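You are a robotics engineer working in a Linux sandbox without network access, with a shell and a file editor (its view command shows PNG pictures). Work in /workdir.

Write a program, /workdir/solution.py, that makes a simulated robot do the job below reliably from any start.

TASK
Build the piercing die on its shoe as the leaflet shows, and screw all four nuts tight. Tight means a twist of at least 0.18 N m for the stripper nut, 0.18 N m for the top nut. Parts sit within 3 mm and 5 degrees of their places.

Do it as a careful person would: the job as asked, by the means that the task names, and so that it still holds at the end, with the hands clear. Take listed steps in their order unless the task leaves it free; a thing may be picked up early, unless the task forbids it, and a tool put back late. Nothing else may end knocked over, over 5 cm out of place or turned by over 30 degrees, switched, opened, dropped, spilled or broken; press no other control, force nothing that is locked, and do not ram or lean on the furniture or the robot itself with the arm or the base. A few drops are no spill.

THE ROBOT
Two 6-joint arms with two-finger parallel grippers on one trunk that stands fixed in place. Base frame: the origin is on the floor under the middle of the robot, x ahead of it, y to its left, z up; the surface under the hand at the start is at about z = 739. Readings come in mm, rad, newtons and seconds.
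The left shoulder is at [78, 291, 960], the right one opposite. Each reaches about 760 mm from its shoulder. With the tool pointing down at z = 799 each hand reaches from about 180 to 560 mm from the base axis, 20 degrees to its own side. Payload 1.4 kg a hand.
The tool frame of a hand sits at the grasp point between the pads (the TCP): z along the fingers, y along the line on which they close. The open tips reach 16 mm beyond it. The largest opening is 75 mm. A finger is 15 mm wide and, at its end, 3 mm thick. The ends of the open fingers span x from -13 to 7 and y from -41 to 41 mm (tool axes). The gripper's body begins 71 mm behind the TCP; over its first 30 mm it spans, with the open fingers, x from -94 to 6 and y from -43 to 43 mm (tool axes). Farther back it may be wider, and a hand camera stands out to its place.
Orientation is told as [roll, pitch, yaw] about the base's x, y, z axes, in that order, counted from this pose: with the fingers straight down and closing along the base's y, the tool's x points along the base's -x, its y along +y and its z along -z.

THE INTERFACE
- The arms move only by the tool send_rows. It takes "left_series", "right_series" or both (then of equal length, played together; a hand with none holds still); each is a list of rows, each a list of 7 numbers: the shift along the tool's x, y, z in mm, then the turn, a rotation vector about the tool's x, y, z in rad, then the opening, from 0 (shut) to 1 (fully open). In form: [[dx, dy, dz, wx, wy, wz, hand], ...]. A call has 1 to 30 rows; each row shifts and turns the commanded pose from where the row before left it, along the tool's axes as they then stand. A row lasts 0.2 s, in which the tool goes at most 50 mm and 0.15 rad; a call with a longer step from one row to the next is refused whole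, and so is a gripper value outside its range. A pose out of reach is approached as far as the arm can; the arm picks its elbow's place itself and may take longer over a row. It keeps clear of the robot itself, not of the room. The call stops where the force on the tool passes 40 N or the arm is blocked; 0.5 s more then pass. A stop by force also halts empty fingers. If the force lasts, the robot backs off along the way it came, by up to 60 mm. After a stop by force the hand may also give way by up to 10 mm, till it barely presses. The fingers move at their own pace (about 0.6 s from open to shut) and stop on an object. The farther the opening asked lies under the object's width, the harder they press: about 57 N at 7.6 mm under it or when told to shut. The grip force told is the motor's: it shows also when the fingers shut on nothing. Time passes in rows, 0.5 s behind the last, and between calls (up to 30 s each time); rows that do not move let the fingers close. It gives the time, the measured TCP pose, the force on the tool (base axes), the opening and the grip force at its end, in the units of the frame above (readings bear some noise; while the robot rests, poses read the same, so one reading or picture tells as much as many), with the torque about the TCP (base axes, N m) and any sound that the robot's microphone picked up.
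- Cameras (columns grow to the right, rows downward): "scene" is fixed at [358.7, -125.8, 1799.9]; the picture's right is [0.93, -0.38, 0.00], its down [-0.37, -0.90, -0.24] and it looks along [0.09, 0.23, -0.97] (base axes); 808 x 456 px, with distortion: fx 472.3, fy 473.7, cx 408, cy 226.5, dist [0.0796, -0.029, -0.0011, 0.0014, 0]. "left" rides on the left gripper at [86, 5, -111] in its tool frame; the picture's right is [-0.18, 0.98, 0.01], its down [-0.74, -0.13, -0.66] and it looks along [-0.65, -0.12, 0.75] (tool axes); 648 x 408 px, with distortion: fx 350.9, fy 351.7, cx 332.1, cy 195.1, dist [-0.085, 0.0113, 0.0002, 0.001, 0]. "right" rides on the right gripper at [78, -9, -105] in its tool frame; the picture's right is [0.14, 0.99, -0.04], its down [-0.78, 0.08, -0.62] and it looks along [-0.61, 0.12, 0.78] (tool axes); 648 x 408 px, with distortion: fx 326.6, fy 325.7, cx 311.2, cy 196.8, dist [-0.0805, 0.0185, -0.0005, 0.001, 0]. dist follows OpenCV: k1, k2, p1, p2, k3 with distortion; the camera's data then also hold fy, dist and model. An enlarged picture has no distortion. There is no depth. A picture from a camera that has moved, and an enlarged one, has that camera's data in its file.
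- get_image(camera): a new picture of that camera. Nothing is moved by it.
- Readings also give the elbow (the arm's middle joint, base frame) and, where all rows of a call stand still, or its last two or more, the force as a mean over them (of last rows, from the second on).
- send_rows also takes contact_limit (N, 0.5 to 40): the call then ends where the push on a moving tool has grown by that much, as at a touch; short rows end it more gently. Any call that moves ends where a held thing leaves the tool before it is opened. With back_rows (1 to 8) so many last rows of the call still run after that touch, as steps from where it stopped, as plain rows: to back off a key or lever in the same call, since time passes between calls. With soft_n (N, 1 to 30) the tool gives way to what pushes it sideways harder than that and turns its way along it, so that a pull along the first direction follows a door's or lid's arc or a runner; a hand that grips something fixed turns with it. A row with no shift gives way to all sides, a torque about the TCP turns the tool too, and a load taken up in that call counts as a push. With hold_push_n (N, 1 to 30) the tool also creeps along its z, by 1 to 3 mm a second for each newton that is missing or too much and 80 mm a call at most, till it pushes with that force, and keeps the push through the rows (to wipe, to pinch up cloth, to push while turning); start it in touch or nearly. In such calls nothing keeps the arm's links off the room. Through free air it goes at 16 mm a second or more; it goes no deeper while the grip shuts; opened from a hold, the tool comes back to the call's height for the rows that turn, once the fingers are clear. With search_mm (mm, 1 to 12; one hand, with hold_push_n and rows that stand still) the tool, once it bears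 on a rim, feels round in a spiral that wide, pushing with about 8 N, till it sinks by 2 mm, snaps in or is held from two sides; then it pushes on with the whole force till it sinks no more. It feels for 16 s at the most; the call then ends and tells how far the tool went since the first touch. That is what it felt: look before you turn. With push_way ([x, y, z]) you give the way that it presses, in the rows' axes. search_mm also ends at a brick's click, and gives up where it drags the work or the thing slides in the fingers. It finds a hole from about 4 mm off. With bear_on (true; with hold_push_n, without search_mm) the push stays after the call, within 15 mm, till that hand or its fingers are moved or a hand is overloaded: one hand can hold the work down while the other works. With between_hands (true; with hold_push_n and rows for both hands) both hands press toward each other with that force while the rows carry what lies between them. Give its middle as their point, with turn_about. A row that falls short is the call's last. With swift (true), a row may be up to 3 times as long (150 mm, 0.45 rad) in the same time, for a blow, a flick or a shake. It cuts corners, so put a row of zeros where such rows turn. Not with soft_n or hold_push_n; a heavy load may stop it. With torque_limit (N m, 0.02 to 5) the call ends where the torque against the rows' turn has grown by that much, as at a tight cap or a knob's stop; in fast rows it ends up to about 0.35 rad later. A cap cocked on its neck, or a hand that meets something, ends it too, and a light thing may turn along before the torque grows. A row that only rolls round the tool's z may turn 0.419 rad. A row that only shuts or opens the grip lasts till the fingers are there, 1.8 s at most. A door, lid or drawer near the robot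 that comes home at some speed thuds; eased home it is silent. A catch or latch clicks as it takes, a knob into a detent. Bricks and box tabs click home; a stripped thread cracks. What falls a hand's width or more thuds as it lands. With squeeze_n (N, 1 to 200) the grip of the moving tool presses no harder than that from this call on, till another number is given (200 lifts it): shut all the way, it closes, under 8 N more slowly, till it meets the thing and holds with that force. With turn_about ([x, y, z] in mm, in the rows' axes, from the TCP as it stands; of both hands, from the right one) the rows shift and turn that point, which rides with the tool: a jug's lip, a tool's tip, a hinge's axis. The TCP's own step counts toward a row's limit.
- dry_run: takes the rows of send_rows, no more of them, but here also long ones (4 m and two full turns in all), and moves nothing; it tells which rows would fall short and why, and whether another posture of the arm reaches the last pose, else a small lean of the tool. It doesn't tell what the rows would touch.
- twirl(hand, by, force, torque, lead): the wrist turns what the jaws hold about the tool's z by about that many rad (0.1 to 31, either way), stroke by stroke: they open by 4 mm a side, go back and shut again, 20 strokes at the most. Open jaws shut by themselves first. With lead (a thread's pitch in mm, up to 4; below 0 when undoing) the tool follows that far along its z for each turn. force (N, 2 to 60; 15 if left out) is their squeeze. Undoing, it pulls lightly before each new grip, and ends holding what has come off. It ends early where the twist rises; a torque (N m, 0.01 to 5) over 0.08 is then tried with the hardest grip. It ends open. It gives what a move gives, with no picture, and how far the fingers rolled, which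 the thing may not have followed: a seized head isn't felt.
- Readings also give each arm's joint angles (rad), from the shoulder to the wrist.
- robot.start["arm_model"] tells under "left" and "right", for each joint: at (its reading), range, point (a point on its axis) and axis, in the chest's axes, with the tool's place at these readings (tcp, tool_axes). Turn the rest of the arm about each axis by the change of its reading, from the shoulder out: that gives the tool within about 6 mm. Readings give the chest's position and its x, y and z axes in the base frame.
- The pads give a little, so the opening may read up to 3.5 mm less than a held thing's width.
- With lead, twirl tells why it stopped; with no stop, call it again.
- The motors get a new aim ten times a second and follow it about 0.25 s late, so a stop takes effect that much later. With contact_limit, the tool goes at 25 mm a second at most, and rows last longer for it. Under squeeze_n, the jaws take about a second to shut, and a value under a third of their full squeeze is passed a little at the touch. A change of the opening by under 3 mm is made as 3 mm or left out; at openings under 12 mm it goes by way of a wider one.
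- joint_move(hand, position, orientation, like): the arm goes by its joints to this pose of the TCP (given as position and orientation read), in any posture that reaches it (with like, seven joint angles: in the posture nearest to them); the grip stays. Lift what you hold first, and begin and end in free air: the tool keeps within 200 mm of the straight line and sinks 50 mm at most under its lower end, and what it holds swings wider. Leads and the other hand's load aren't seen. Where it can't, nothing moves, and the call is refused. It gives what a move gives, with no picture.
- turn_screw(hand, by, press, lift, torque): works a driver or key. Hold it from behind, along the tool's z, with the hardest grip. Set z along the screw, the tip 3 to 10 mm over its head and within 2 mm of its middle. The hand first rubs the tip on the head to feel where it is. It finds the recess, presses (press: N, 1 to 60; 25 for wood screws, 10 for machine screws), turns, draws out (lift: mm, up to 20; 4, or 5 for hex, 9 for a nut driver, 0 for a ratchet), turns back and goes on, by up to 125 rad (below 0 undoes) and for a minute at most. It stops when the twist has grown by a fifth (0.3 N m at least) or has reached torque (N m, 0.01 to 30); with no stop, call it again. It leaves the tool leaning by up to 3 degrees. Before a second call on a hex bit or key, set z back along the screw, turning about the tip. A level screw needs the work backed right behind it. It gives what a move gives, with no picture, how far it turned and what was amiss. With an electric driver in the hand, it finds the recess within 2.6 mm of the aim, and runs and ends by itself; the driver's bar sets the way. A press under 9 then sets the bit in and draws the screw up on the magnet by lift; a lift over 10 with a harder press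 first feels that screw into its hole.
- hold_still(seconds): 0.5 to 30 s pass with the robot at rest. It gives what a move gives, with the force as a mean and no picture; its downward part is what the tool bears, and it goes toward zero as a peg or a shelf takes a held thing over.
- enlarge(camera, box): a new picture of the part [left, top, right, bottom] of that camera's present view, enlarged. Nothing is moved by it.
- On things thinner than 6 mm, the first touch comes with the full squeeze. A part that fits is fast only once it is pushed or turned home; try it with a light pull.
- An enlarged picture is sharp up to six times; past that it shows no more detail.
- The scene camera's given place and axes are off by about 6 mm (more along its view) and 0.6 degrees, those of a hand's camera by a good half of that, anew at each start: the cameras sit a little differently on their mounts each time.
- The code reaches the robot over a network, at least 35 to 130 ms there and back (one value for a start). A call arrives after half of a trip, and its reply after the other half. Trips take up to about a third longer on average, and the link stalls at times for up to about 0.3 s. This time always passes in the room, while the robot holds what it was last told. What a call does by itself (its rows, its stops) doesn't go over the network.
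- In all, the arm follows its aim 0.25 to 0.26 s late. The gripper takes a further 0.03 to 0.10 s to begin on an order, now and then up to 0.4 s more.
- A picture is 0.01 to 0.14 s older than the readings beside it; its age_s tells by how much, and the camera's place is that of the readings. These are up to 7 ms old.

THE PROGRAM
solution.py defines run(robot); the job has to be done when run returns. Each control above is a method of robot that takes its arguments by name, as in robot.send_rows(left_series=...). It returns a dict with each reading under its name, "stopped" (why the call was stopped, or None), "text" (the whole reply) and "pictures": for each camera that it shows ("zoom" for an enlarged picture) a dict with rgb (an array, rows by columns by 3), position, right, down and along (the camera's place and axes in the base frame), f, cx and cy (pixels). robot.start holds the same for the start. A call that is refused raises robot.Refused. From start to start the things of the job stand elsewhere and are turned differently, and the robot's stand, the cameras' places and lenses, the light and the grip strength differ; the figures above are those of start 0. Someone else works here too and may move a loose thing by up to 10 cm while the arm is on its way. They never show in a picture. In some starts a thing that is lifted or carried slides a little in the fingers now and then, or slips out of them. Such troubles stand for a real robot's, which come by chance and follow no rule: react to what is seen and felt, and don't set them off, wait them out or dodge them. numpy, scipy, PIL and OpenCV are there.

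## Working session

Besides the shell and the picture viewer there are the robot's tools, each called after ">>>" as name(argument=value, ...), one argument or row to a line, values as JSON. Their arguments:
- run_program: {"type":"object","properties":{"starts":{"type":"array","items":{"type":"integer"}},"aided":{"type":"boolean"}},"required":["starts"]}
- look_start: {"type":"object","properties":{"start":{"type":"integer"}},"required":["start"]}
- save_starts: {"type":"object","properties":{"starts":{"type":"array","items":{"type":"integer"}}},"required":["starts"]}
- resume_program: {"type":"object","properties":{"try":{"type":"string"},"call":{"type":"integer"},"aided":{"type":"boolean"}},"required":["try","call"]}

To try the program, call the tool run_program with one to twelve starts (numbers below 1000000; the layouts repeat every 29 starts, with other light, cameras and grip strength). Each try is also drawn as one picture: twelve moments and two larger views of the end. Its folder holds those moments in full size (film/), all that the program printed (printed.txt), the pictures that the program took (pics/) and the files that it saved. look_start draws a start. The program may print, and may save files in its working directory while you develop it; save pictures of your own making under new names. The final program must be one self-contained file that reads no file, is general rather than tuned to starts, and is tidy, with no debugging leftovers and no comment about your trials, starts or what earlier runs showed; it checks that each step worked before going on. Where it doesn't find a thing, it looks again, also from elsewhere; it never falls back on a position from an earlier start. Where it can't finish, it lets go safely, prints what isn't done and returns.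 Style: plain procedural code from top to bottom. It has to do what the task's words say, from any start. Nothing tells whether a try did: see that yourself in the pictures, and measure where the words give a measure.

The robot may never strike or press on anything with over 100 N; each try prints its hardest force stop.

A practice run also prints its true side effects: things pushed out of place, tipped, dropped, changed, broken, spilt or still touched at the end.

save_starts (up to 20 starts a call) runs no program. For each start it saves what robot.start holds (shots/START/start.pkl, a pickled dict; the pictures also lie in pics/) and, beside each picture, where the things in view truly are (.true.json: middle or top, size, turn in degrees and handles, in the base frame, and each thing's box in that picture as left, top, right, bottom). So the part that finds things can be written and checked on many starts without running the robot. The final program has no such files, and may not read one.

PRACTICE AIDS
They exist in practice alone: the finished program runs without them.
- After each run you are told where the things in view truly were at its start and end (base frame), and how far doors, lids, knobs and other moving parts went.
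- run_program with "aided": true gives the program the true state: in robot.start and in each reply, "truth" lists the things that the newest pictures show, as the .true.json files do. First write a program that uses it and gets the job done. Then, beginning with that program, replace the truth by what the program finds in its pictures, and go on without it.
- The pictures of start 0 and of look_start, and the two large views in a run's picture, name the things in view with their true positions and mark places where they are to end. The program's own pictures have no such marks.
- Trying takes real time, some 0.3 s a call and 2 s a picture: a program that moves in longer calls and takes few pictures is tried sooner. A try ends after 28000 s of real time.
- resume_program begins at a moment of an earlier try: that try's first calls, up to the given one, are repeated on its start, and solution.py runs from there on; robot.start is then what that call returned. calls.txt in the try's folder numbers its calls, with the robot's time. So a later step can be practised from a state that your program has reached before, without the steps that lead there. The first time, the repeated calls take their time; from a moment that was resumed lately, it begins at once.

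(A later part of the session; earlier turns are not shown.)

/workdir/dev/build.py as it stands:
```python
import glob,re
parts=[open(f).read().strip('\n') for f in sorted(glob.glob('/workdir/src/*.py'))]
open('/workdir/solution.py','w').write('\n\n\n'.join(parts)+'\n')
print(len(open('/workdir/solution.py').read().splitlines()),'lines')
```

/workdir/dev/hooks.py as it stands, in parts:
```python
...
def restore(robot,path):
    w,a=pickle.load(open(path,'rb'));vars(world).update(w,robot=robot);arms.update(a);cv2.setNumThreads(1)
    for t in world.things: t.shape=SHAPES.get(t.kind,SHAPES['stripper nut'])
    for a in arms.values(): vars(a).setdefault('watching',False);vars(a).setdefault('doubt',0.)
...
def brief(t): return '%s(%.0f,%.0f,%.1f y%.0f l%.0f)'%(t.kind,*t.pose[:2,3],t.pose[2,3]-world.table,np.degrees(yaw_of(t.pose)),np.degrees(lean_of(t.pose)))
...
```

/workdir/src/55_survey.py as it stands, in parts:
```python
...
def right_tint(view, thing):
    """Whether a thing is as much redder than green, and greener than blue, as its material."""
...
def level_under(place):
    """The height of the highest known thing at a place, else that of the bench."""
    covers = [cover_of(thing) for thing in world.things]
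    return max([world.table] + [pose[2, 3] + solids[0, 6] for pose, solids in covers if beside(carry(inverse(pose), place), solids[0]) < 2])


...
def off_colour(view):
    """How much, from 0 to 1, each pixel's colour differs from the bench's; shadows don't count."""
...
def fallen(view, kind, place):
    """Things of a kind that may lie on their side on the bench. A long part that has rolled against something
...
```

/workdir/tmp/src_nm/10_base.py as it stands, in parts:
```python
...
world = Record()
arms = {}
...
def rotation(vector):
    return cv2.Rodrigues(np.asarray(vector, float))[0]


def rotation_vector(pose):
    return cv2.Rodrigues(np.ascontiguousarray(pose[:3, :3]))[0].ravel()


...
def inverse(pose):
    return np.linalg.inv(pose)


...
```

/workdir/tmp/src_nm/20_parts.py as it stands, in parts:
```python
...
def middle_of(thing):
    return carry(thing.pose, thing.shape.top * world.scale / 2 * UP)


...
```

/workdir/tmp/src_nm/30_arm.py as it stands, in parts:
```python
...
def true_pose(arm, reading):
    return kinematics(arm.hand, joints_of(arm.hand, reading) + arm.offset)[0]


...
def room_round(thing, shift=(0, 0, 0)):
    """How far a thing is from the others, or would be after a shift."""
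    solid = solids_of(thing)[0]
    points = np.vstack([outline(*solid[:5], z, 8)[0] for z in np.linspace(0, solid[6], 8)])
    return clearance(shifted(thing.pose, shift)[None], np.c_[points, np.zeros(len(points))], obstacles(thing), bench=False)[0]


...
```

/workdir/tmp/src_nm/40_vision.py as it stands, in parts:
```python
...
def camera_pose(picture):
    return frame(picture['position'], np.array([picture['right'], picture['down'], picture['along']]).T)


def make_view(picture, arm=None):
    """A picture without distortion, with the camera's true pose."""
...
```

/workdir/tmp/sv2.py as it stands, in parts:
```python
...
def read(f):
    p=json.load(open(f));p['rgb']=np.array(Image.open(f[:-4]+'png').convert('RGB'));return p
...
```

```bash
cd /workdir && sed -n '/^def level_under/,/^def /p;/^def right_tint/,/^def /p' src/55_survey.py; cat > tmp/fs5.py <<'E'
exec(open('/workdir/tmp/sv2.py').read())
d='runs/069_start203'
restore(None,'runs/062_start203/state_end.pkl');print(brief(world.shoe),world.table)
P=np.array([480,30,world.table]);_mp=match_patch;ims=[]
def match_patch(view,t,reach,turns):
    r=_mp(view,t,reach,turns)
    if r>.35: print('  ',reach,round(r,2),brief(t),middle_of(t).round(),right_tint(view,t),round(room_round(t),1),level_under(middle_of(t))-world.table)
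    return r
for n in ('1004_left','1016_left','1063_left'):
    p=read(f'{d}/pics/{n}.json');a=arms[n.split('_')[1]];cp=camera_pose(p);cp[:3,:3]=rotation(rotation_vector(cp));a.reading=cp@inverse(a.told_mount);a.pose=true_pose(a,a.reading);a.opening=0
    v=make_view(p,a);print(n);fallen(v,'guide pillar',P);ims.append((off_colour(v)*255).astype(np.uint8))
cv2.imwrite('tmp/a.png',np.hstack(ims))
E
timeout 100 python3 tmp/fs5.py
```

```text
def right_tint(view, thing):
    """Whether a thing is as much redder than green, and greener than blue, as its material."""
    colours = colours_of(view, thing)
    if colours is None:
        return False
    red, green, blue = (colours / view.grey).T
    tint = np.median(np.array([red - green, green - blue]) / (red + green + blue + 20), 1)
    low, high = TINTS[thing.shape.material]
    return np.all((low <= tint) & (tint <= high))


def appraise(view, edges, thing, sway):
def level_under(place):
    """The height of the highest known thing at a place, else that of the bench."""
    covers = [cover_of(thing) for thing in world.things]
    return max([world.table] + [pose[2, 3] + solids[0, 6] for pose, solids in covers if beside(carry(inverse(pose), place), solids[0]) < 2])


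def take_note(kind, thing):
shoe(530,72,0.0 y84 l0) 735.924961024648
1004_left
   45 0.6 guide pillar(485,27,6.9 y84 l90) [490.  73. 743.] False 0.7 0.0
   45 0.54 guide pillar(484,31,6.9 y83 l90) [490.  76. 743.] False 0.9 0.0
1016_left
   45 0.62 guide pillar(480,26,6.9 y83 l90) [486.  72. 743.] False 4.3 0.0
   45 0.56 guide pillar(480,31,6.9 y83 l90) [486.  76. 743.] False 4.8 0.0
1063_left
   45 0.66 guide pillar(482,24,6.9 y84 l90) [487.  70. 743.] False 3.3 0.0
   45 0.58 guide pillar(481,31,6.9 y83 l90) [487.  76. 743.] False 3.8 0.0
```

View /workdir/tmp/a.png

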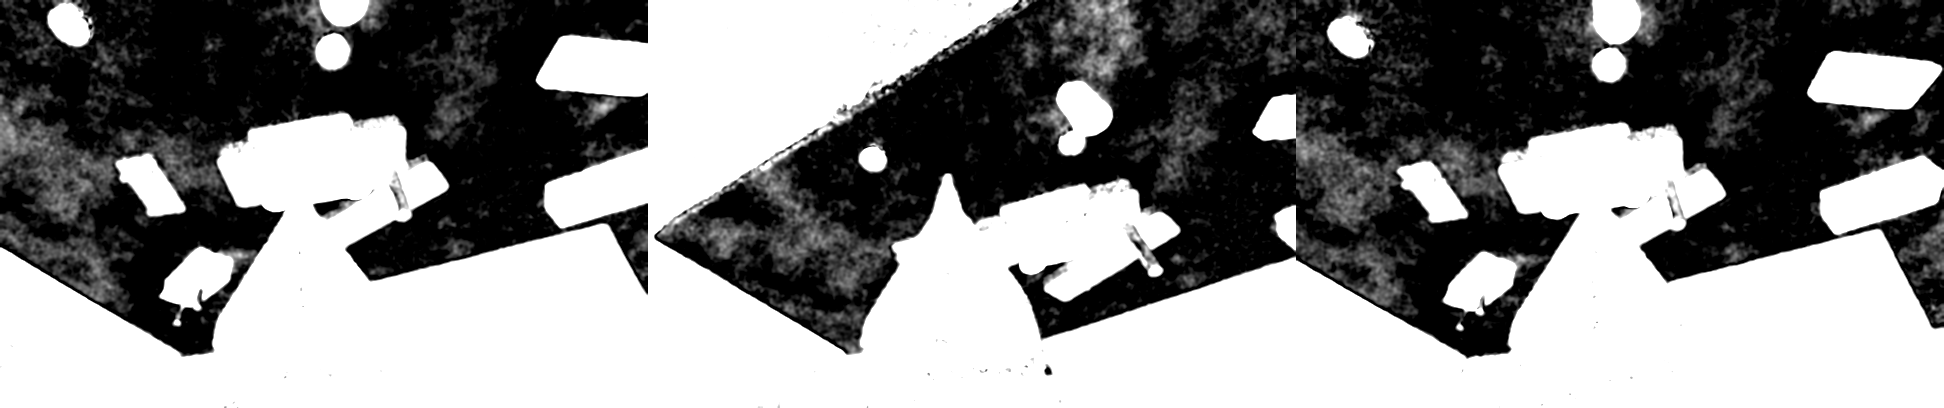

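```bash
cd /workdir; grep -n "TINTS" -A4 src/20_parts.py | head -12; sed -n '/^def colours_of/,/^def /p' src/40_vision.py; sed -i 's#level_under(middle_of(t))-world.table)#view.grey.round(3),tint(view,t,view.grey),tint(view,t,1))#; s#^def match_patch#def tint(v,t,g):\n    c=colours_of(v,t)\n    if c is None: return None\n    r,g,b=(c/g).T;return np.median(np.array([r-g,g-b])/(r+g+b+20),1).round(3)\ndef match_patch#' tmp/fs5.py; timeout 100 python3 tmp/fs5.py
```

```text
65:TINTS = {'steel': ((-.08, -.075), (.07, .08)), 'polished': ((-.1, -.06), (.12, .15)), 'brass': ((-.06, .075), (.2, .4)),
66-         'copper': ((.035, .01), (.25, .23)), 'red': ((.09, -.1), (.6, .14)), 'blue': ((-.15, -.2), (.03, .035)),
67-         'wood': ((-.03, 0), (.13, .16))}
68-
69-# The leaflet's steps: the part, its places along the base part, the heights over the base part's foot at which it first
def colours_of(view, thing):
    """The colours just inside a thing's edges, without glints."""
    places, normals = edge_pixels(view, thing.pose, *visible_edges(view, thing, thing.pose, [], 2))
    if len(places) < 20:
        return None
    per_mm = view.lens[0, 0] / length(thing.pose[:3, 3] - view.pose[:3, 3])
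    colours = sample(smoothed(view, 1), (places - 2.5 * per_mm * normals)[None])[0]
    return colours[colours.max(1) <= max(235, np.percentile(colours.max(1), 20))]


def crossings(view, places, normals, reach):
shoe(530,72,0.0 y84 l0) 735.924961024648
1004_left
   45 0.6 guide pillar(485,27,6.9 y84 l90) [490.  73. 743.] False 0.7 [1.29 0.99 0.73] [-0.1 -0.1] [-0.04  0.01]
   45 0.54 guide pillar(484,31,6.9 y83 l90) [490.  76. 743.] False 0.9 [1.29 0.99 0.73] [-0.1  -0.09] [-0.05  0.01]
1016_left
   45 0.62 guide pillar(480,26,6.9 y83 l90) [486.  72. 743.] False 4.3 [1.29 0.99 0.73] [-0.1  -0.09] [-0.05  0.02]
   45 0.56 guide pillar(480,31,6.9 y83 l90) [486.  76. 743.] False 4.8 [1.29 0.99 0.73] [-0.11 -0.08] [-0.05  0.02]
1063_left
   45 0.66 guide pillar(482,24,6.9 y84 l90) [487.  70. 743.] False 3.3 [1.29 0.99 0.73] [-0.1  -0.09] [-0.05  0.01]
   45 0.58 guide pillar(481,31,6.9 y83 l90) [487.  76. 743.] False 3.8 [1.29 0.99 0.73] [-0.11 -0.08] [-0.05  0.02]
```

```bash
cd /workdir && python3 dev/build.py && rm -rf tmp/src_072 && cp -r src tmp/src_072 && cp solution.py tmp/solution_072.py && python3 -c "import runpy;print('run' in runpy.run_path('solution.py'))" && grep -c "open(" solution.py
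```

```text
2410 lines
True
0
```

>>> run_program(
  starts=[212,213,214,215,216,217,218,219,220,221,222,223],
)

```text
start 212: the program ran to its end; ended at 1763 s after 893 calls; force stops 0; side effects: none; picture: runs/072_start212/film.png
truly, at the start (base frame, mm): die shoe middle [403.0, 14.0, 760.0], turned 3.0 degrees; stripper plate middle [344.0, -199.0, 755.0], turned -40.0 degrees; punch plate middle [583.0, 55.0, 753.0], turned 69.0 degrees; backing plate middle [456.0, 234.0, 745.0], turned -121.0 degrees; die button middle [715.0, 276.0, 743.0], turned -171.0 degrees; strip guide middle [275.0, 137.0, 740.0], turned 22.0 degrees; guide pillar middle [542.0, 270.0, 792.0], turned 157.0 degrees; die spring middle [447.0, 81.0, 761.0], turned 61.0 degrees; headed punch middle [518.0, -219.0, 775.0], turned 102.0 degrees; die button middle [418.0, -323.0, 743.0], turned 35.0 degrees; strip guide middle [386.0, 93.0, 740.0], turned 58.0 degrees; guide pillar middle [543.0, 211.0, 792.0], turned 167.0 degrees; die spring middle [597.0, -238.0, 761.0], turned 55.0 degrees; headed punch middle [531.0, -272.0, 775.0], turned 58.0 degrees; stripper nut middle [497.0, -127.0, 742.0], turned -170.0 degrees; top nut middle [279.0, 231.0, 742.0], turned 158.0 degrees
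truly, at the end (base frame, mm): die shoe middle [404.0, 14.0, 760.0], turned 3.0 degrees; stripper plate middle [405.0, 14.0, 774.0], turned 3.0 degrees; punch plate middle [583.0, 55.0, 753.0], turned 69.0 degrees; backing plate middle [456.0, 234.0, 745.0], turned -121.0 degrees; die button middle [391.0, 13.0, 758.0], turned 93.0 degrees; strip guide middle [365.0, 12.0, 764.0], turned 3.0 degrees; guide pillar middle [542.0, 270.0, 792.0], turned 157.0 degrees; headed punch middle [518.0, -219.0, 775.0], turned 102.0 degrees; die spring middle [597.0, -238.0, 761.0], turned 55.0 degrees; headed punch middle [531.0, -272.0, 775.0], turned 58.0 degrees; stripper nut middle [579.0, -400.0, 741.0], turned 153.0 degrees; top nut middle [279.0, 231.0, 742.0], turned 158.0 degrees; top nut middle [313.0, 157.0, 742.0], turned 26.0 degrees; clamp nut middle [354.0, 491.0, 741.0], turned 146.0 degrees; flanged bush middle [409.0, -574.0, 749.0], turned -82.0 degrees; stepped packer middle [496.0, 454.0, 757.0], turned -118.0 degrees
Fitted: die button.
Fitted: die button.
Fitted: strip guide.
Fitted: strip guide.
Fitted: stripper plate.
Fitted: stripper nut.
A stripper nut is no longer where it was; seeking it.
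Trying again, because a stripper nut is not to be found.
Trying again, because a stripper nut is not to be found.
Trying again, because a stripper nut is not to be found.
Trying again, because a stripper nut is not to be found.
Stopped because a stripper nut is not to be found. Not fitted: 1 x stripper nut, 2 x guide pillar, 2 x die spring, 1 x punch plate, 2 x headed punch, 1 x backing plate, 2 x top nut.

start 213: the program ran to its end; ended at 1434 s after 981 calls; force stops 0; side effects: ds punch is still touched; picture: runs/072_start213/film.png
truly, at the start (base frame, mm): die shoe middle [493.0, -117.0, 756.0], turned -93.0 degrees; stripper plate middle [497.0, 59.0, 752.0], turned -79.0 degrees; punch plate middle [597.0, -107.0, 749.0], turned -100.0 degrees; backing plate middle [346.0, -283.0, 741.0], turned -75.0 degrees; die button middle [422.0, -435.0, 739.0], turned 125.0 degrees; strip guide middle [532.0, -261.0, 737.0], turned -166.0 degrees; guide pillar middle [619.0, 146.0, 786.0], turned 83.0 degrees; die spring middle [682.0, 104.0, 757.0], turned -6.0 degrees; headed punch middle [554.0, -392.0, 769.0], turned -23.0 degrees; die button middle [381.0, 0.0, 739.0], turned -75.0 degrees; strip guide middle [428.0, 79.0, 737.0], turned 41.0 degrees; guide pillar middle [604.0, 93.0, 786.0], turned 173.0 degrees; die spring middle [335.0, -53.0, 757.0], turned 175.0 degrees; headed punch middle [526.0, -435.0, 769.0], turned -116.0 degrees; stripper nut middle [401.0, -119.0, 738.0], turned -154.0 degrees; top nut middle [421.0, 210.0, 738.0], turned 165.0 degrees
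truly, at the end (base frame, mm): die shoe middle [495.0, -117.0, 756.0], turned -93.0 degrees; stripper plate middle [495.0, -117.0, 769.0], turned 87.0 degrees; punch plate middle [496.0, -117.0, 822.0], turned 87.0 degrees; backing plate middle [346.0, -283.0, 741.0], turned -75.0 degrees; guide pillar middle [499.0, -50.0, 782.0], turned 22.0 degrees; die spring middle [492.0, -183.0, 779.0], turned -18.0 degrees; headed punch middle [232.0, -422.0, 960.0], turned 101.0 degrees; guide pillar middle [492.0, -184.0, 782.0], turned 135.0 degrees; die spring middle [499.0, -49.0, 779.0], turned 144.0 degrees; headed punch middle [496.0, -105.0, 797.0], turned -86.0 degrees; top nut middle [421.0, 210.0, 738.0], turned 165.0 degrees; top nut middle [369.0, 196.0, 738.0], turned -160.0 degrees; clamp nut middle [402.0, 385.0, 738.0], turned 81.0 degrees; slotted strap middle [404.0, 475.0, 737.0], turned -54.0 degrees; stepped packer middle [521.0, 391.0, 753.0], turned -64.0 degrees; punch block middle [540.0, -413.0, 746.0], turned -123.0 degrees
Fitted: die button.
Fitted: die button.
Fitted: strip guide.
Fitted: strip guide.
Fitted: stripper plate.
Fitted: stripper nut.
Fitted: stripper nut.
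Fitted: guide pillar.
Fitted: guide pillar.
Fitted: die spring.
Fitted: die spring.
Fitted: punch plate.
Fitted: headed punch.
Trying again, because the headed punch has swung too far in the fingers.
Trying again, because there is no room to put the headed punch down.
Trying again, because there is no room to put the headed punch down.
Trying again, because there is no room to put the headed punch down.
Trying again, because there is no room to put the headed punch down.
Stopped because there is no room to put the headed punch down. Not fitted: 1 x headed punch, 1 x backing plate, 2 x top nut.

start 214: the program ran to its end; ended at 2099 s after 1266 calls; force stops 0; side effects: none; picture: runs/072_start214/film.png
truly, at the start (base frame, mm): die shoe middle [354.0, 18.0, 762.0], turned -69.0 degrees; stripper plate middle [376.0, -310.0, 758.0], turned 145.0 degrees; punch plate middle [470.0, 79.0, 755.0], turned -93.0 degrees; backing plate middle [407.0, 269.0, 748.0], turned -111.0 degrees; die button middle [521.0, -102.0, 746.0], turned -157.0 degrees; strip guide middle [294.0, 229.0, 743.0], turned 174.0 degrees; guide pillar middle [494.0, 262.0, 792.0], turned -132.0 degrees; die spring middle [333.0, 281.0, 763.0], turned -122.0 degrees; headed punch middle [508.0, -166.0, 775.0], turned -179.0 degrees; die button middle [296.0, -228.0, 746.0], turned -44.0 degrees; strip guide middle [251.0, -79.0, 743.0], turned 19.0 degrees; guide pillar middle [497.0, 208.0, 792.0], turned 9.0 degrees; die spring middle [630.0, -259.0, 763.0], turned 161.0 degrees; headed punch middle [523.0, -214.0, 775.0], turned 117.0 degrees; stripper nut middle [333.0, 224.0, 745.0], turned -71.0 degrees; top nut middle [515.0, -321.0, 745.0], turned 162.0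 degrees
truly, at the end (base frame, mm): die shoe middle [355.0, 17.0, 762.0], turned -69.0 degrees; stripper plate middle [356.0, 17.0, 775.0], turned -69.0 degrees; punch plate middle [355.0, 17.0, 827.0], turned -70.0 degrees; backing plate middle [355.0, 16.0, 836.0], turned 109.0 degrees; strip guide middle [343.0, 51.0, 765.0], turned -69.0 degrees; guide pillar middle [378.0, -45.0, 788.0], turned -161.0 degrees; strip guide middle [368.0, -17.0, 765.0], turned 111.0 degrees; guide pillar middle [332.0, 80.0, 788.0], turned 27.0 degrees; die spring middle [332.0, 79.0, 785.0], turned -121.0 degrees; top nut middle [367.0, -17.0, 845.0], turned -31.0 degrees; top nut middle [343.0, 51.0, 845.0], turned 178.0 degrees; clamp nut middle [289.0, 471.0, 745.0], turned 87.0 degrees; stepped packer middle [370.0, 474.0, 760.0], turned -146.0 degrees; stripper rest middle [376.0, -310.0, 746.0], turned 145.0 degrees; slotted strap middle [340.0, 576.0, 744.0], turned -22.0 degrees; flanged bush middle [353.0, -608.0, 752.0], turned -106.0 degrees
Fitted: die button.
Fitted: die button.
Fitted: strip guide.
Fitted: strip guide.
Fitted: stripper plate.
Fitted: stripper nut.
Fitted: stripper nut.
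Fitted: guide pillar.
Fitted: guide pillar.
Fitted: die spring.
Fitted: die spring.
Fitted: punch plate.
Fitted: headed punch.
Fitted: headed punch.
Fitted: backing plate.
Fitted: top nut.
Fitted: top nut.
The die is built and its four nuts are tight.

start 215: the program ran to its end; ended at 1846 s after 1183 calls; force stops 0; side effects: none; picture: runs/072_start215/film.png
truly, at the start (base frame, mm): die shoe middle [416.0, -55.0, 767.0], turned -80.0 degrees; stripper plate middle [594.0, -194.0, 760.0], turned -8.0 degrees; punch plate middle [662.0, -65.0, 759.0], turned -82.0 degrees; backing plate middle [580.0, -3.0, 751.0], turned 103.0 degrees; die button middle [401.0, 242.0, 749.0], turned 157.0 degrees; strip guide middle [399.0, 83.0, 747.0], turned 64.0 degrees; guide pillar middle [649.0, 188.0, 799.0], turned 138.0 degrees; die spring middle [420.0, 327.0, 768.0], turned 176.0 degrees; headed punch middle [639.0, -280.0, 781.0], turned -15.0 degrees; die button middle [476.0, 232.0, 749.0], turned -115.0 degrees; strip guide middle [441.0, -185.0, 747.0], turned 70.0 degrees; guide pillar middle [666.0, 133.0, 799.0], turned 145.0 degrees; die spring middle [554.0, -316.0, 768.0], turned -132.0 degrees; headed punch middle [650.0, -333.0, 781.0], turned -115.0 degrees; stripper nut middle [457.0, -231.0, 748.0], turned 144.0 degrees; top nut middle [645.0, 61.0, 748.0], turned 138.0 degrees
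truly, at the end (base frame, mm): die shoe middle [416.0, -56.0, 767.0], turned -81.0 degrees; stripper plate middle [416.0, -56.0, 780.0], turned 99.0 degrees; punch plate middle [417.0, -55.0, 836.0], turned 99.0 degrees; backing plate middle [417.0, -56.0, 846.0], turned 99.0 degrees; guide pillar middle [428.0, -126.0, 794.0], turned 110.0 degrees; die spring middle [405.0, 15.0, 791.0], turned 72.0 degrees; guide pillar middle [406.0, 15.0, 795.0], turned 78.0 degrees; die spring middle [428.0, -126.0, 791.0], turned 47.0 degrees; top nut middle [411.0, -17.0, 855.0], turned 24.0 degrees; top nut middle [423.0, -94.0, 855.0], turned -112.0 degrees; slotted strap middle [486.0, 500.0, 747.0], turned -104.0 degrees; clamp nut middle [511.0, 401.0, 748.0], turned 45.0 degrees; flanged bush middle [430.0, -673.0, 756.0], turned -70.0 degrees; stepped packer middle [578.0, 406.0, 763.0], turned -134.0 degrees; tee bolt middle [602.0, 543.0, 775.0], turned -53.0 degrees; nylon roller middle [337.0, -772.0, 756.0], turned -36.0 degrees
Fitted: die button.
Fitted: die button.
Fitted: strip guide.
Fitted: strip guide.
Fitted: stripper plate.
Fitted: stripper nut.
Fitted: stripper nut.
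Fitted: guide pillar.
Fitted: guide pillar.
Fitted: die spring.
Fitted: die spring.
Fitted: punch plate.
Fitted: headed punch.
Fitted: headed punch.
Fitted: backing plate.
Fitted: top nut.
Fitted: top nut.
The die is built and its four nuts are tight.

start 216: the program ran to its end; ended at 2150 s after 1392 calls; force stops 0; side effects: none; picture: runs/072_start216/film.png
truly, at the start (base frame, mm): die shoe middle [451.0, -37.0, 765.0], turned -64.0 degrees; stripper plate middle [456.0, 174.0, 760.0], turned 84.0 degrees; punch plate middle [560.0, 10.0, 758.0], turned 109.0 degrees; backing plate middle [285.0, 60.0, 750.0], turned 152.0 degrees; die button middle [418.0, -196.0, 748.0], turned -101.0 degrees; strip guide middle [423.0, 283.0, 745.0], turned 48.0 degrees; guide pillar middle [568.0, 218.0, 797.0], turned -24.0 degrees; die spring middle [337.0, 134.0, 766.0], turned -82.0 degrees; headed punch middle [556.0, -238.0, 780.0], turned 74.0 degrees; die button middle [311.0, 256.0, 748.0], turned 36.0 degrees; strip guide middle [373.0, -323.0, 745.0], turned 103.0 degrees; guide pillar middle [575.0, 160.0, 797.0], turned -179.0 degrees; die spring middle [266.0, -388.0, 766.0], turned 166.0 degrees; headed punch middle [549.0, -291.0, 780.0], turned 124.0 degrees; stripper nut middle [349.0, 87.0, 747.0], turned -140.0 degrees; top nut middle [352.0, 211.0, 747.0], turned -133.0 degrees
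truly, at the end (base frame, mm): die shoe middle [451.0, -36.0, 765.0], turned -63.0 degrees; stripper plate middle [452.0, -37.0, 779.0], turned 117.0 degrees; punch plate middle [451.0, -36.0, 835.0], turned 115.0 degrees; backing plate middle [451.0, -36.0, 845.0], turned 116.0 degrees; guide pillar middle [482.0, -100.0, 793.0], turned -36.0 degrees; guide pillar middle [420.0, 28.0, 793.0], turned 131.0 degrees; top nut middle [468.0, -71.0, 853.0], turned -127.0 degrees; top nut middle [434.0, -1.0, 853.0], turned -147.0 degrees; clamp nut middle [402.0, 412.0, 746.0], turned 108.0 degrees; stepped packer middle [442.0, 476.0, 760.0], turned -95.0 degrees; tee bolt middle [507.0, 545.0, 774.0], turned -91.0 degrees; flanged bush middle [406.0, -649.0, 754.0], turned -98.0 degrees; bearing block middle [586.0, 521.0, 750.0], turned -110.0 degrees; stripper rest middle [472.0, 168.0, 747.0], turned -75.0 degrees; punch block middle [553.0, -265.0, 755.0], turned -97.0 degrees; nylon roller middle [305.0, -796.0, 756.0], turned 144.0 degrees
Fitted: die button.
Fitted: die button.
Fitted: strip guide.
Fitted: strip guide.
A stripper plate is no longer where it was; seeking it.
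A stripper plate is no longer where it was; seeking it.
A stripper plate is no longer where it was; seeking it.
Fitted: stripper plate.
Fitted: stripper nut.
Fitted: stripper nut.
Fitted: guide pillar.
Fitted: guide pillar.
Fitted: die spring.
Fitted: die spring.
Fitted: punch plate.
Fitted: headed punch.
Fitted: headed punch.
Fitted: backing plate.
Fitted: top nut.
A top nut is no longer where it was; seeking it.
A top nut is no longer where it was; seeking it.
Fitted: top nut.
The die is built and its four nuts are tight.

start 217: the program ran to its end; ended at 2108 s after 1457 calls; force stops 0; side effects: none; picture: runs/072_start217/film.png
truly, at the start (base frame, mm): die shoe middle [501.0, -41.0, 763.0], turned -101.0 degrees; stripper plate middle [424.0, 56.0, 760.0], turned -88.0 degrees; punch plate middle [617.0, -40.0, 756.0], turned 107.0 degrees; backing plate middle [385.0, -228.0, 749.0], turned -53.0 degrees; die button middle [434.0, 339.0, 747.0], turned -150.0 degrees; strip guide middle [327.0, 251.0, 745.0], turned 24.0 degrees; guide pillar middle [638.0, 181.0, 792.0], turned -91.0 degrees; die spring middle [412.0, 190.0, 764.0], turned -53.0 degrees; headed punch middle [616.0, -200.0, 776.0], turned 177.0 degrees; die button middle [322.0, -19.0, 747.0], turned -102.0 degrees; strip guide middle [560.0, 232.0, 745.0], turned -131.0 degrees; guide pillar middle [656.0, 132.0, 792.0], turned -155.0 degrees; die spring middle [501.0, -330.0, 764.0], turned 138.0 degrees; headed punch middle [604.0, -246.0, 776.0], turned -140.0 degrees; stripper nut middle [460.0, -365.0, 747.0], turned 98.0 degrees; top nut middle [389.0, -82.0, 747.0], turned -124.0 degrees
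truly, at the end (base frame, mm): die shoe middle [503.0, -41.0, 763.0], turned -101.0 degrees; punch plate middle [503.0, -41.0, 826.0], turned 77.0 degrees; backing plate middle [503.0, -41.0, 834.0], turned 77.0 degrees; die button middle [501.0, -53.0, 761.0], turned 97.0 degrees; guide pillar middle [490.0, -103.0, 788.0], turned 170.0 degrees; die spring middle [490.0, -104.0, 785.0], turned 144.0 degrees; top nut middle [510.0, -7.0, 842.0], turned 19.0 degrees; top nut middle [495.0, -75.0, 842.0], turned 167.0 degrees; clamp nut middle [435.0, 417.0, 747.0], turned 117.0 degrees; slotted strap middle [395.0, 619.0, 746.0], turned -40.0 degrees; tee bolt middle [493.0, 535.0, 774.0], turned -57.0 degrees; flanged bush middle [433.0, -632.0, 756.0], turned -83.0 degrees; stepped packer middle [527.0, 429.0, 761.0], turned -76.0 degrees; nylon roller middle [338.0, -707.0, 755.0], turned -125.0 degrees; ground parallel middle [296.0, 720.0, 747.0], turned -128.0 degrees; vee pulley middle [422.0, -735.0, 754.0], turned -57.0 degrees
Fitted: die button.
Fitted: die button.
Fitted: strip guide.
Fitted: strip guide.
Fitted: stripper plate.
Fitted: stripper nut.
Fitted: stripper nut.
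Fitted: guide pillar.
Fitted: guide pillar.
Fitted: die spring.
Fitted: die spring.
A punch plate is no longer where it was; seeking it.
Fitted: punch plate.
Fitted: headed punch.
Fitted: headed punch.
Fitted: backing plate.
Fitted: top nut.
Fitted: top nut.
The die is built and its four nuts are tight.

start 218: the program ran to its end; ended at 1983 s after 1319 calls; force stops 0; side effects: none; picture: runs/072_start218/film.png
truly, at the start (base frame, mm): die shoe middle [456.0, 64.0, 756.0], turned -69.0 degrees; stripper plate middle [383.0, -244.0, 752.0], turned 180.0 degrees; punch plate middle [627.0, 120.0, 749.0], turned -76.0 degrees; backing plate middle [407.0, 317.0, 743.0], turned 59.0 degrees; die button middle [376.0, 373.0, 741.0], turned 88.0 degrees; strip guide middle [341.0, -50.0, 738.0], turned -88.0 degrees; guide pillar middle [552.0, 290.0, 784.0], turned 159.0 degrees; die spring middle [490.0, 189.0, 757.0], turned 30.0 degrees; headed punch middle [628.0, -59.0, 768.0], turned 146.0 degrees; die button middle [317.0, 334.0, 741.0], turned 83.0 degrees; strip guide middle [429.0, -51.0, 738.0], turned -58.0 degrees; guide pillar middle [576.0, 246.0, 784.0], turned 43.0 degrees; die spring middle [464.0, -121.0, 757.0], turned 32.0 degrees; headed punch middle [624.0, -105.0, 768.0], turned -117.0 degrees; stripper nut middle [549.0, 64.0, 740.0], turned 113.0 degrees; top nut middle [508.0, -121.0, 740.0], turned 99.0 degrees
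truly, at the end (base frame, mm): die shoe middle [458.0, 64.0, 756.0], turned -70.0 degrees; stripper plate middle [458.0, 64.0, 768.0], turned 110.0 degrees; punch plate middle [458.0, 63.0, 816.0], turned 109.0 degrees; backing plate middle [458.0, 64.0, 824.0], turned -71.0 degrees; strip guide middle [470.0, 32.0, 759.0], turned -70.0 degrees; guide pillar middle [478.0, 6.0, 780.0], turned 136.0 degrees; die spring middle [479.0, 6.0, 777.0], turned 52.0 degrees; headed punch middle [454.0, 74.0, 793.0], turned 155.0 degrees; strip guide middle [447.0, 95.0, 759.0], turned -70.0 degrees; guide pillar middle [437.0, 121.0, 780.0], turned -23.0 degrees; die spring middle [437.0, 122.0, 777.0], turned -6.0 degrees; stripper nut middle [446.0, 95.0, 778.0], turned 51.0 degrees; top nut middle [447.0, 95.0, 832.0], turned 110.0 degrees; stripper nut middle [470.0, 32.0, 778.0], turned -77.0 degrees; top nut middle [469.0, 32.0, 832.0], turned -65.0 degrees; clamp nut middle [384.0, 570.0, 740.0], turned 94.0 degrees
Fitted: die button.
A die button is no longer where it was; seeking it.
Fitted: die button.
A strip guide is no longer where it was; seeking it.
A strip guide is no longer where it was; seeking it.
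A strip guide is no longer where it was; seeking it.
Fitted: strip guide.
Fitted: strip guide.
Fitted: stripper plate.
Fitted: stripper nut.
Fitted: stripper nut.
Fitted: guide pillar.
Fitted: guide pillar.
Fitted: die spring.
Fitted: die spring.
A punch plate is no longer where it was; seeking it.
Fitted: punch plate.
Fitted: headed punch.
Fitted: headed punch.
Fitted: backing plate.
Fitted: top nut.
Fitted: top nut.
The die is built and its four nuts are tight.

start 219: the program ran to its end; ended at 2032 s after 1325 calls; force stops 0; side effects: none; picture: runs/072_start219/film.png
truly, at the start (base frame, mm): die shoe middle [480.0, 69.0, 774.0], turned -87.0 degrees; stripper plate middle [497.0, 254.0, 770.0], turned -99.0 degrees; punch plate middle [636.0, 119.0, 766.0], turned 92.0 degrees; backing plate middle [322.0, -11.0, 759.0], turned 89.0 degrees; die button middle [361.0, 223.0, 757.0], turned -151.0 degrees; strip guide middle [287.0, 85.0, 755.0], turned -152.0 degrees; guide pillar middle [577.0, 296.0, 803.0], turned 18.0 degrees; die spring middle [437.0, 472.0, 774.0], turned -102.0 degrees; headed punch middle [468.0, -225.0, 787.0], turned 69.0 degrees; die button middle [336.0, -299.0, 757.0], turned 59.0 degrees; strip guide middle [314.0, -110.0, 755.0], turned 124.0 degrees; guide pillar middle [566.0, 244.0, 803.0], turned -82.0 degrees; die spring middle [408.0, 108.0, 774.0], turned -7.0 degrees; headed punch middle [480.0, -274.0, 787.0], turned -21.0 degrees; stripper nut middle [398.0, 352.0, 756.0], turned 59.0 degrees; top nut middle [422.0, -98.0, 756.0], turned -8.0 degrees
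truly, at the end (base frame, mm): die shoe middle [482.0, 70.0, 774.0], turned -87.0 degrees; stripper plate middle [483.0, 70.0, 786.0], turned -87.0 degrees; punch plate middle [482.0, 70.0, 838.0], turned -89.0 degrees; backing plate middle [483.0, 71.0, 847.0], turned 91.0 degrees; guide pillar middle [480.0, 136.0, 799.0], turned -63.0 degrees; die spring middle [484.0, 4.0, 796.0], turned 150.0 degrees; guide pillar middle [485.0, 4.0, 799.0], turned -129.0 degrees; stripper nut middle [484.0, 34.0, 797.0], turned -86.0 degrees; top nut middle [483.0, 34.0, 855.0], turned -164.0 degrees; stripper nut middle [481.0, 106.0, 797.0], turned 113.0 degrees; top nut middle [482.0, 106.0, 855.0], turned 175.0 degrees; clamp nut middle [383.0, 483.0, 756.0], turned 77.0 degrees; slotted strap middle [366.0, 623.0, 755.0], turned -64.0 degrees; stepped packer middle [496.0, 496.0, 773.0], turned -118.0 degrees; tee bolt middle [462.0, 609.0, 784.0], turned -49.0 degrees; nylon roller middle [357.0, -686.0, 765.0], turned -97.0 degrees
Fitted: die button.
Fitted: die button.
Fitted: strip guide.
Fitted: strip guide.
Fitted: stripper plate.
Fitted: stripper nut.
Fitted: stripper nut.
Fitted: guide pillar.
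Fitted: guide pillar.
Fitted: die spring.
Fitted: die spring.
Fitted: punch plate.
A headed punch is no longer where it was; seeking it.
Fitted: headed punch.
Fitted: headed punch.
Fitted: backing plate.
Fitted: top nut.
Trying again, because the fingers do not get round the top nut.
Fitted: top nut.
The die is built and its four nuts are tight.

start 220: the program ran to its end; ended at 2713 s after 2023 calls; force stops 0; side effects: none; picture: runs/072_start220/film.png
truly, at the start (base frame, mm): die shoe middle [566.0, -8.0, 757.0], turned 86.0 degrees; stripper plate middle [419.0, -225.0, 754.0], turned -7.0 degrees; punch plate middle [649.0, -75.0, 750.0], turned -96.0 degrees; backing plate middle [575.0, 169.0, 743.0], turned -63.0 degrees; die button middle [345.0, 112.0, 741.0], turned -92.0 degrees; strip guide middle [428.0, 204.0, 739.0], turned -156.0 degrees; guide pillar middle [676.0, 218.0, 788.0], turned 57.0 degrees; die spring middle [517.0, 230.0, 758.0], turned 76.0 degrees; headed punch middle [616.0, -234.0, 771.0], turned -144.0 degrees; die button middle [533.0, -137.0, 741.0], turned -97.0 degrees; strip guide middle [514.0, -260.0, 739.0], turned 178.0 degrees; guide pillar middle [666.0, 165.0, 788.0], turned 70.0 degrees; die spring middle [336.0, -147.0, 758.0], turned -145.0 degrees; headed punch middle [612.0, -284.0, 771.0], turned -66.0 degrees; stripper nut middle [470.0, 344.0, 740.0], turned 89.0 degrees; top nut middle [401.0, 132.0, 740.0], turned 130.0 degrees
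truly, at the end (base frame, mm): die shoe middle [564.0, -10.0, 757.0], turned 83.0 degrees; stripper plate middle [564.0, -9.0, 770.0], turned 83.0 degrees; punch plate middle [564.0, -9.0, 823.0], turned -98.0 degrees; backing plate middle [564.0, -9.0, 832.0], turned -98.0 degrees; strip guide middle [569.0, 27.0, 761.0], turned -97.0 degrees; guide pillar middle [555.0, -76.0, 784.0], turned 19.0 degrees; die spring middle [573.0, 57.0, 781.0], turned 50.0 degrees; guide pillar middle [573.0, 57.0, 784.0], turned 19.0 degrees; stripper nut middle [569.0, 26.0, 782.0], turned 95.0 degrees; top nut middle [569.0, 27.0, 840.0], turned 151.0 degrees; top nut middle [559.0, -45.0, 840.0], turned -89.0 degrees; flanged bush middle [422.0, -600.0, 747.0], turned 119.0 degrees; clamp nut middle [530.0, 427.0, 740.0], turned 67.0 degrees; nylon roller middle [369.0, -709.0, 750.0], turned -122.0 degrees; stripper rest middle [419.0, -224.0, 741.0], turned -7.0 degrees; slotted strap middle [541.0, 581.0, 739.0], turned -114.0 degrees
Fitted: die button.
Fitted: die button.
Fitted: strip guide.
Fitted: strip guide.
Fitted: stripper plate.
Fitted: stripper nut.
Fitted: stripper nut.
Fitted: guide pillar.
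Fitted: guide pillar.
Fitted: die spring.
Fitted: die spring.
Fitted: punch plate.
Fitted: headed punch.
Trying again, because the headed punch does not go home.
Fitted: headed punch.
Fitted: backing plate.
Trying again, because the fingers do not get round the top nut.
Fitted: top nut.
Fitted: top nut.
The die is built and its four nuts are tight.

start 221: the program ran to its end; ended at 1857 s after 1260 calls; force stops 0; side effects: none; picture: runs/072_start221/film.png
truly, at the start (base frame, mm): die shoe middle [453.0, -14.0, 764.0], turned -90.0 degrees; stripper plate middle [459.0, 129.0, 758.0], turned -148.0 degrees; punch plate middle [577.0, -45.0, 756.0], turned -55.0 degrees; backing plate middle [344.0, -59.0, 749.0], turned -121.0 degrees; die button middle [553.0, 335.0, 747.0], turned -129.0 degrees; strip guide middle [380.0, 230.0, 744.0], turned -102.0 degrees; guide pillar middle [564.0, 162.0, 794.0], turned -98.0 degrees; die spring middle [429.0, 351.0, 764.0], turned -114.0 degrees; headed punch middle [468.0, -213.0, 777.0], turned -23.0 degrees; die button middle [329.0, -254.0, 747.0], turned 126.0 degrees; strip guide middle [437.0, -362.0, 744.0], turned 157.0 degrees; guide pillar middle [552.0, 107.0, 794.0], turned -140.0 degrees; die spring middle [331.0, -189.0, 764.0], turned -55.0 degrees; headed punch middle [480.0, -264.0, 777.0], turned -22.0 degrees; stripper nut middle [319.0, 102.0, 746.0], turned 50.0 degrees; top nut middle [359.0, -359.0, 746.0], turned 173.0 degrees
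truly, at the end (base frame, mm): die shoe middle [454.0, -14.0, 764.0], turned -91.0 degrees; stripper plate middle [454.0, -14.0, 777.0], turned 89.0 degrees; punch plate middle [454.0, -14.0, 831.0], turned -92.0 degrees; backing plate middle [454.0, -15.0, 840.0], turned -92.0 degrees; die button middle [454.0, -26.0, 761.0], turned 149.0 degrees; strip guide middle [454.0, 24.0, 767.0], turned 89.0 degrees; guide pillar middle [456.0, 54.0, 790.0], turned -173.0 degrees; die spring middle [456.0, 55.0, 787.0], turned -126.0 degrees; guide pillar middle [452.0, -83.0, 790.0], turned -178.0 degrees; top nut middle [453.0, -52.0, 848.0], turned 143.0 degrees; top nut middle [455.0, 23.0, 848.0], turned 140.0 degrees; clamp nut middle [400.0, 510.0, 745.0], turned 102.0 degrees; flanged bush middle [296.0, -648.0, 753.0], turned -99.0 degrees; stepped packer middle [527.0, 438.0, 760.0], turned -82.0 degrees; tee bolt middle [490.0, 573.0, 773.0], turned -150.0 degrees; punch block middle [474.0, -239.0, 753.0], turned -77.0 degrees
Fitted: die button.
Fitted: die button.
Fitted: strip guide.
Fitted: strip guide.
Fitted: stripper plate.
Fitted: stripper nut.
Fitted: stripper nut.
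Fitted: guide pillar.
Fitted: guide pillar.
Fitted: die spring.
Fitted: die spring.
Fitted: punch plate.
Fitted: headed punch.
Fitted: headed punch.
Fitted: backing plate.
Fitted: top nut.
Fitted: top nut.
The die is built and its four nuts are tight.

start 222: the program ran to its end; ended at 2172 s after 1352 calls; force stops 0; side effects: none; picture: runs/072_start222/film.png
truly, at the start (base frame, mm): die shoe middle [283.0, 177.0, 761.0], turned -28.0 degrees; stripper plate middle [411.0, 302.0, 757.0], turned -80.0 degrees; punch plate middle [472.0, 158.0, 754.0], turned -148.0 degrees; backing plate middle [319.0, -274.0, 748.0], turned 29.0 degrees; die button middle [350.0, 308.0, 746.0], turned -84.0 degrees; strip guide middle [364.0, -159.0, 743.0], turned 178.0 degrees; guide pillar middle [477.0, 365.0, 789.0], turned -69.0 degrees; headed punch middle [481.0, -12.0, 774.0], turned -99.0 degrees; die button middle [470.0, 50.0, 746.0], turned -94.0 degrees; strip guide middle [568.0, 278.0, 743.0], turned -87.0 degrees; guide pillar middle [494.0, 317.0, 789.0], turned -167.0 degrees; die spring middle [433.0, -277.0, 762.0], turned -176.0 degrees; headed punch middle [491.0, -58.0, 774.0], turned 149.0 degrees; stripper nut middle [485.0, -225.0, 745.0], turned -44.0 degrees; top nut middle [202.0, 313.0, 745.0], turned 122.0 degrees; stripper nut middle [399.0, -101.0, 745.0], turned -143.0 degrees
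truly, at the end (base frame, mm): die shoe middle [282.0, 177.0, 761.0], turned -28.0 degrees; stripper plate middle [282.0, 177.0, 773.0], turned -27.0 degrees; punch plate middle [282.0, 177.0, 822.0], turned 151.0 degrees; backing plate middle [281.0, 177.0, 831.0], turned 151.0 degrees; guide pillar middle [337.0, 147.0, 786.0], turned -81.0 degrees; die spring middle [337.0, 147.0, 783.0], turned -76.0 degrees; headed punch middle [291.0, 171.0, 799.0], turned -150.0 degrees; guide pillar middle [227.0, 206.0, 785.0], turned 60.0 degrees; headed punch middle [272.0, 182.0, 799.0], turned 174.0 degrees; top nut middle [252.0, 193.0, 838.0], turned 111.0 degrees; top nut middle [311.0, 160.0, 838.0], turned -33.0 degrees; clamp nut middle [265.0, 549.0, 745.0], turned 128.0 degrees; slotted strap middle [315.0, 594.0, 744.0], turned -84.0 degrees; stepped packer middle [385.0, 581.0, 759.0], turned -29.0 degrees; flanged bush middle [407.0, -580.0, 752.0], turned -66.0 degrees; stripper rest middle [411.0, 302.0, 746.0], turned -80.0 degrees
Fitted: die button.
Fitted: die button.
Fitted: strip guide.
Fitted: strip guide.
Fitted: stripper plate.
Fitted: stripper nut.
A stripper nut is no longer where it was; seeking it.
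A stripper nut is no longer where it was; seeking it.
A stripper nut is no longer where it was; seeking it.
Fitted: stripper nut.
Fitted: guide pillar.
Fitted: guide pillar.
Fitted: die spring.
A die spring is no longer where it was; seeking it.
Fitted: die spring.
A punch plate is no longer where it was; seeking it.
Fitted: punch plate.
Fitted: headed punch.
Fitted: headed punch.
Fitted: backing plate.
Fitted: top nut.
Fitted: top nut.
The die is built and its four nuts are tight.

start 223: the program ran to its end; ended at 1792 s after 1185 calls; force stops 0; side effects: none; picture: runs/072_start223/film.png
truly, at the start (base frame, mm): die shoe middle [400.0, 103.0, 773.0], turned -90.0 degrees; stripper plate middle [387.0, -88.0, 767.0], turned 54.0 degrees; punch plate middle [551.0, 202.0, 765.0], turned 97.0 degrees; backing plate middle [285.0, 188.0, 758.0], turned -83.0 degrees; die button middle [574.0, -138.0, 756.0], turned 99.0 degrees; strip guide middle [312.0, 98.0, 753.0], turned -23.0 degrees; guide pillar middle [386.0, 377.0, 803.0], turned 133.0 degrees; die spring middle [384.0, 567.0, 773.0], turned -133.0 degrees; headed punch middle [528.0, -16.0, 786.0], turned 0.0 degrees; die button middle [284.0, 400.0, 756.0], turned 68.0 degrees; strip guide middle [356.0, 491.0, 753.0], turned -152.0 degrees; guide pillar middle [390.0, 322.0, 803.0], turned 139.0 degrees; die spring middle [295.0, -52.0, 773.0], turned 136.0 degrees; headed punch middle [527.0, -68.0, 786.0], turned 77.0 degrees; top nut middle [232.0, 145.0, 755.0], turned -68.0 degrees; stripper nut middle [252.0, 34.0, 755.0], turned -120.0 degrees
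truly, at the end (base frame, mm): die shoe middle [401.0, 103.0, 773.0], turned -90.0 degrees; stripper plate middle [401.0, 104.0, 786.0], turned -90.0 degrees; punch plate middle [401.0, 104.0, 839.0], turned -92.0 degrees; backing plate middle [401.0, 103.0, 848.0], turned -92.0 degrees; strip guide middle [401.0, 140.0, 776.0], turned -91.0 degrees; guide pillar middle [400.0, 36.0, 799.0], turned 2.0 degrees; die spring middle [402.0, 171.0, 796.0], turned -48.0 degrees; die button middle [401.0, 116.0, 770.0], turned -124.0 degrees; strip guide middle [401.0, 66.0, 776.0], turned 90.0 degrees; guide pillar middle [403.0, 171.0, 799.0], turned 43.0 degrees; die spring middle [400.0, 36.0, 796.0], turned 175.0 degrees; stripper nut middle [401.0, 66.0, 797.0], turned -103.0 degrees; top nut middle [402.0, 140.0, 857.0], turned 26.0 degrees; stripper nut middle [401.0, 140.0, 797.0], turned -31.0 degrees; top nut middle [400.0, 67.0, 857.0], turned -87.0 degrees; nylon roller middle [303.0, -506.0, 765.0], turned -128.0 degrees
Fitted: die button.
Fitted: die button.
Fitted: strip guide.
Fitted: strip guide.
Fitted: stripper plate.
Fitted: stripper nut.
Fitted: stripper nut.
Fitted: guide pillar.
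Fitted: guide pillar.
Fitted: die spring.
Fitted: die spring.
Fitted: punch plate.
Fitted: headed punch.
Fitted: headed punch.
Fitted: backing plate.
Fitted: top nut.
Fitted: top nut.
The die is built and its four nuts are tight.
```

```bash
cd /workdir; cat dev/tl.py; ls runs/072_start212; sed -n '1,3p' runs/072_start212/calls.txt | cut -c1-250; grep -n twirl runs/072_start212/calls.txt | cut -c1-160
```

```text
# timeline of a run without log: python3 dev/tl.py RUN A B
import sys,glob,os,json,numpy as np
d='/workdir/runs/'+sys.argv[1];A,B=int(sys.argv[2]),int(sys.argv[3])
F=sorted((f for f in glob.glob(d+'/pics/*[a-z].json') if 'true' not in f),key=lambda f:int(os.path.basename(f).split('_')[0]))[3:]
L=[l.split() for l in open(d+'/calls.txt')];P=dict(zip([int(l[0]) for l in L if l[3]!='send_rows'],F))
t0=0;s='';last=None
for l in L:
    c,t=int(l[0]),float(l[1])
    if A<=c<=B:
        if c in P:
            p=json.load(open(P[c]))['position']
            s+=' .' if p==last else ' [%d:%.0f,%.0f,%.0f]'%(c,*p)
            last=p
        else: s+=' %.1f'%(t-t0)
    t0=t
print(s)
calls.txt
film
film.png
pics
printed.txt
solution.py
1 2.8 s send_rows
2 5.6 s send_rows
3 5.6 s enlarge
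```

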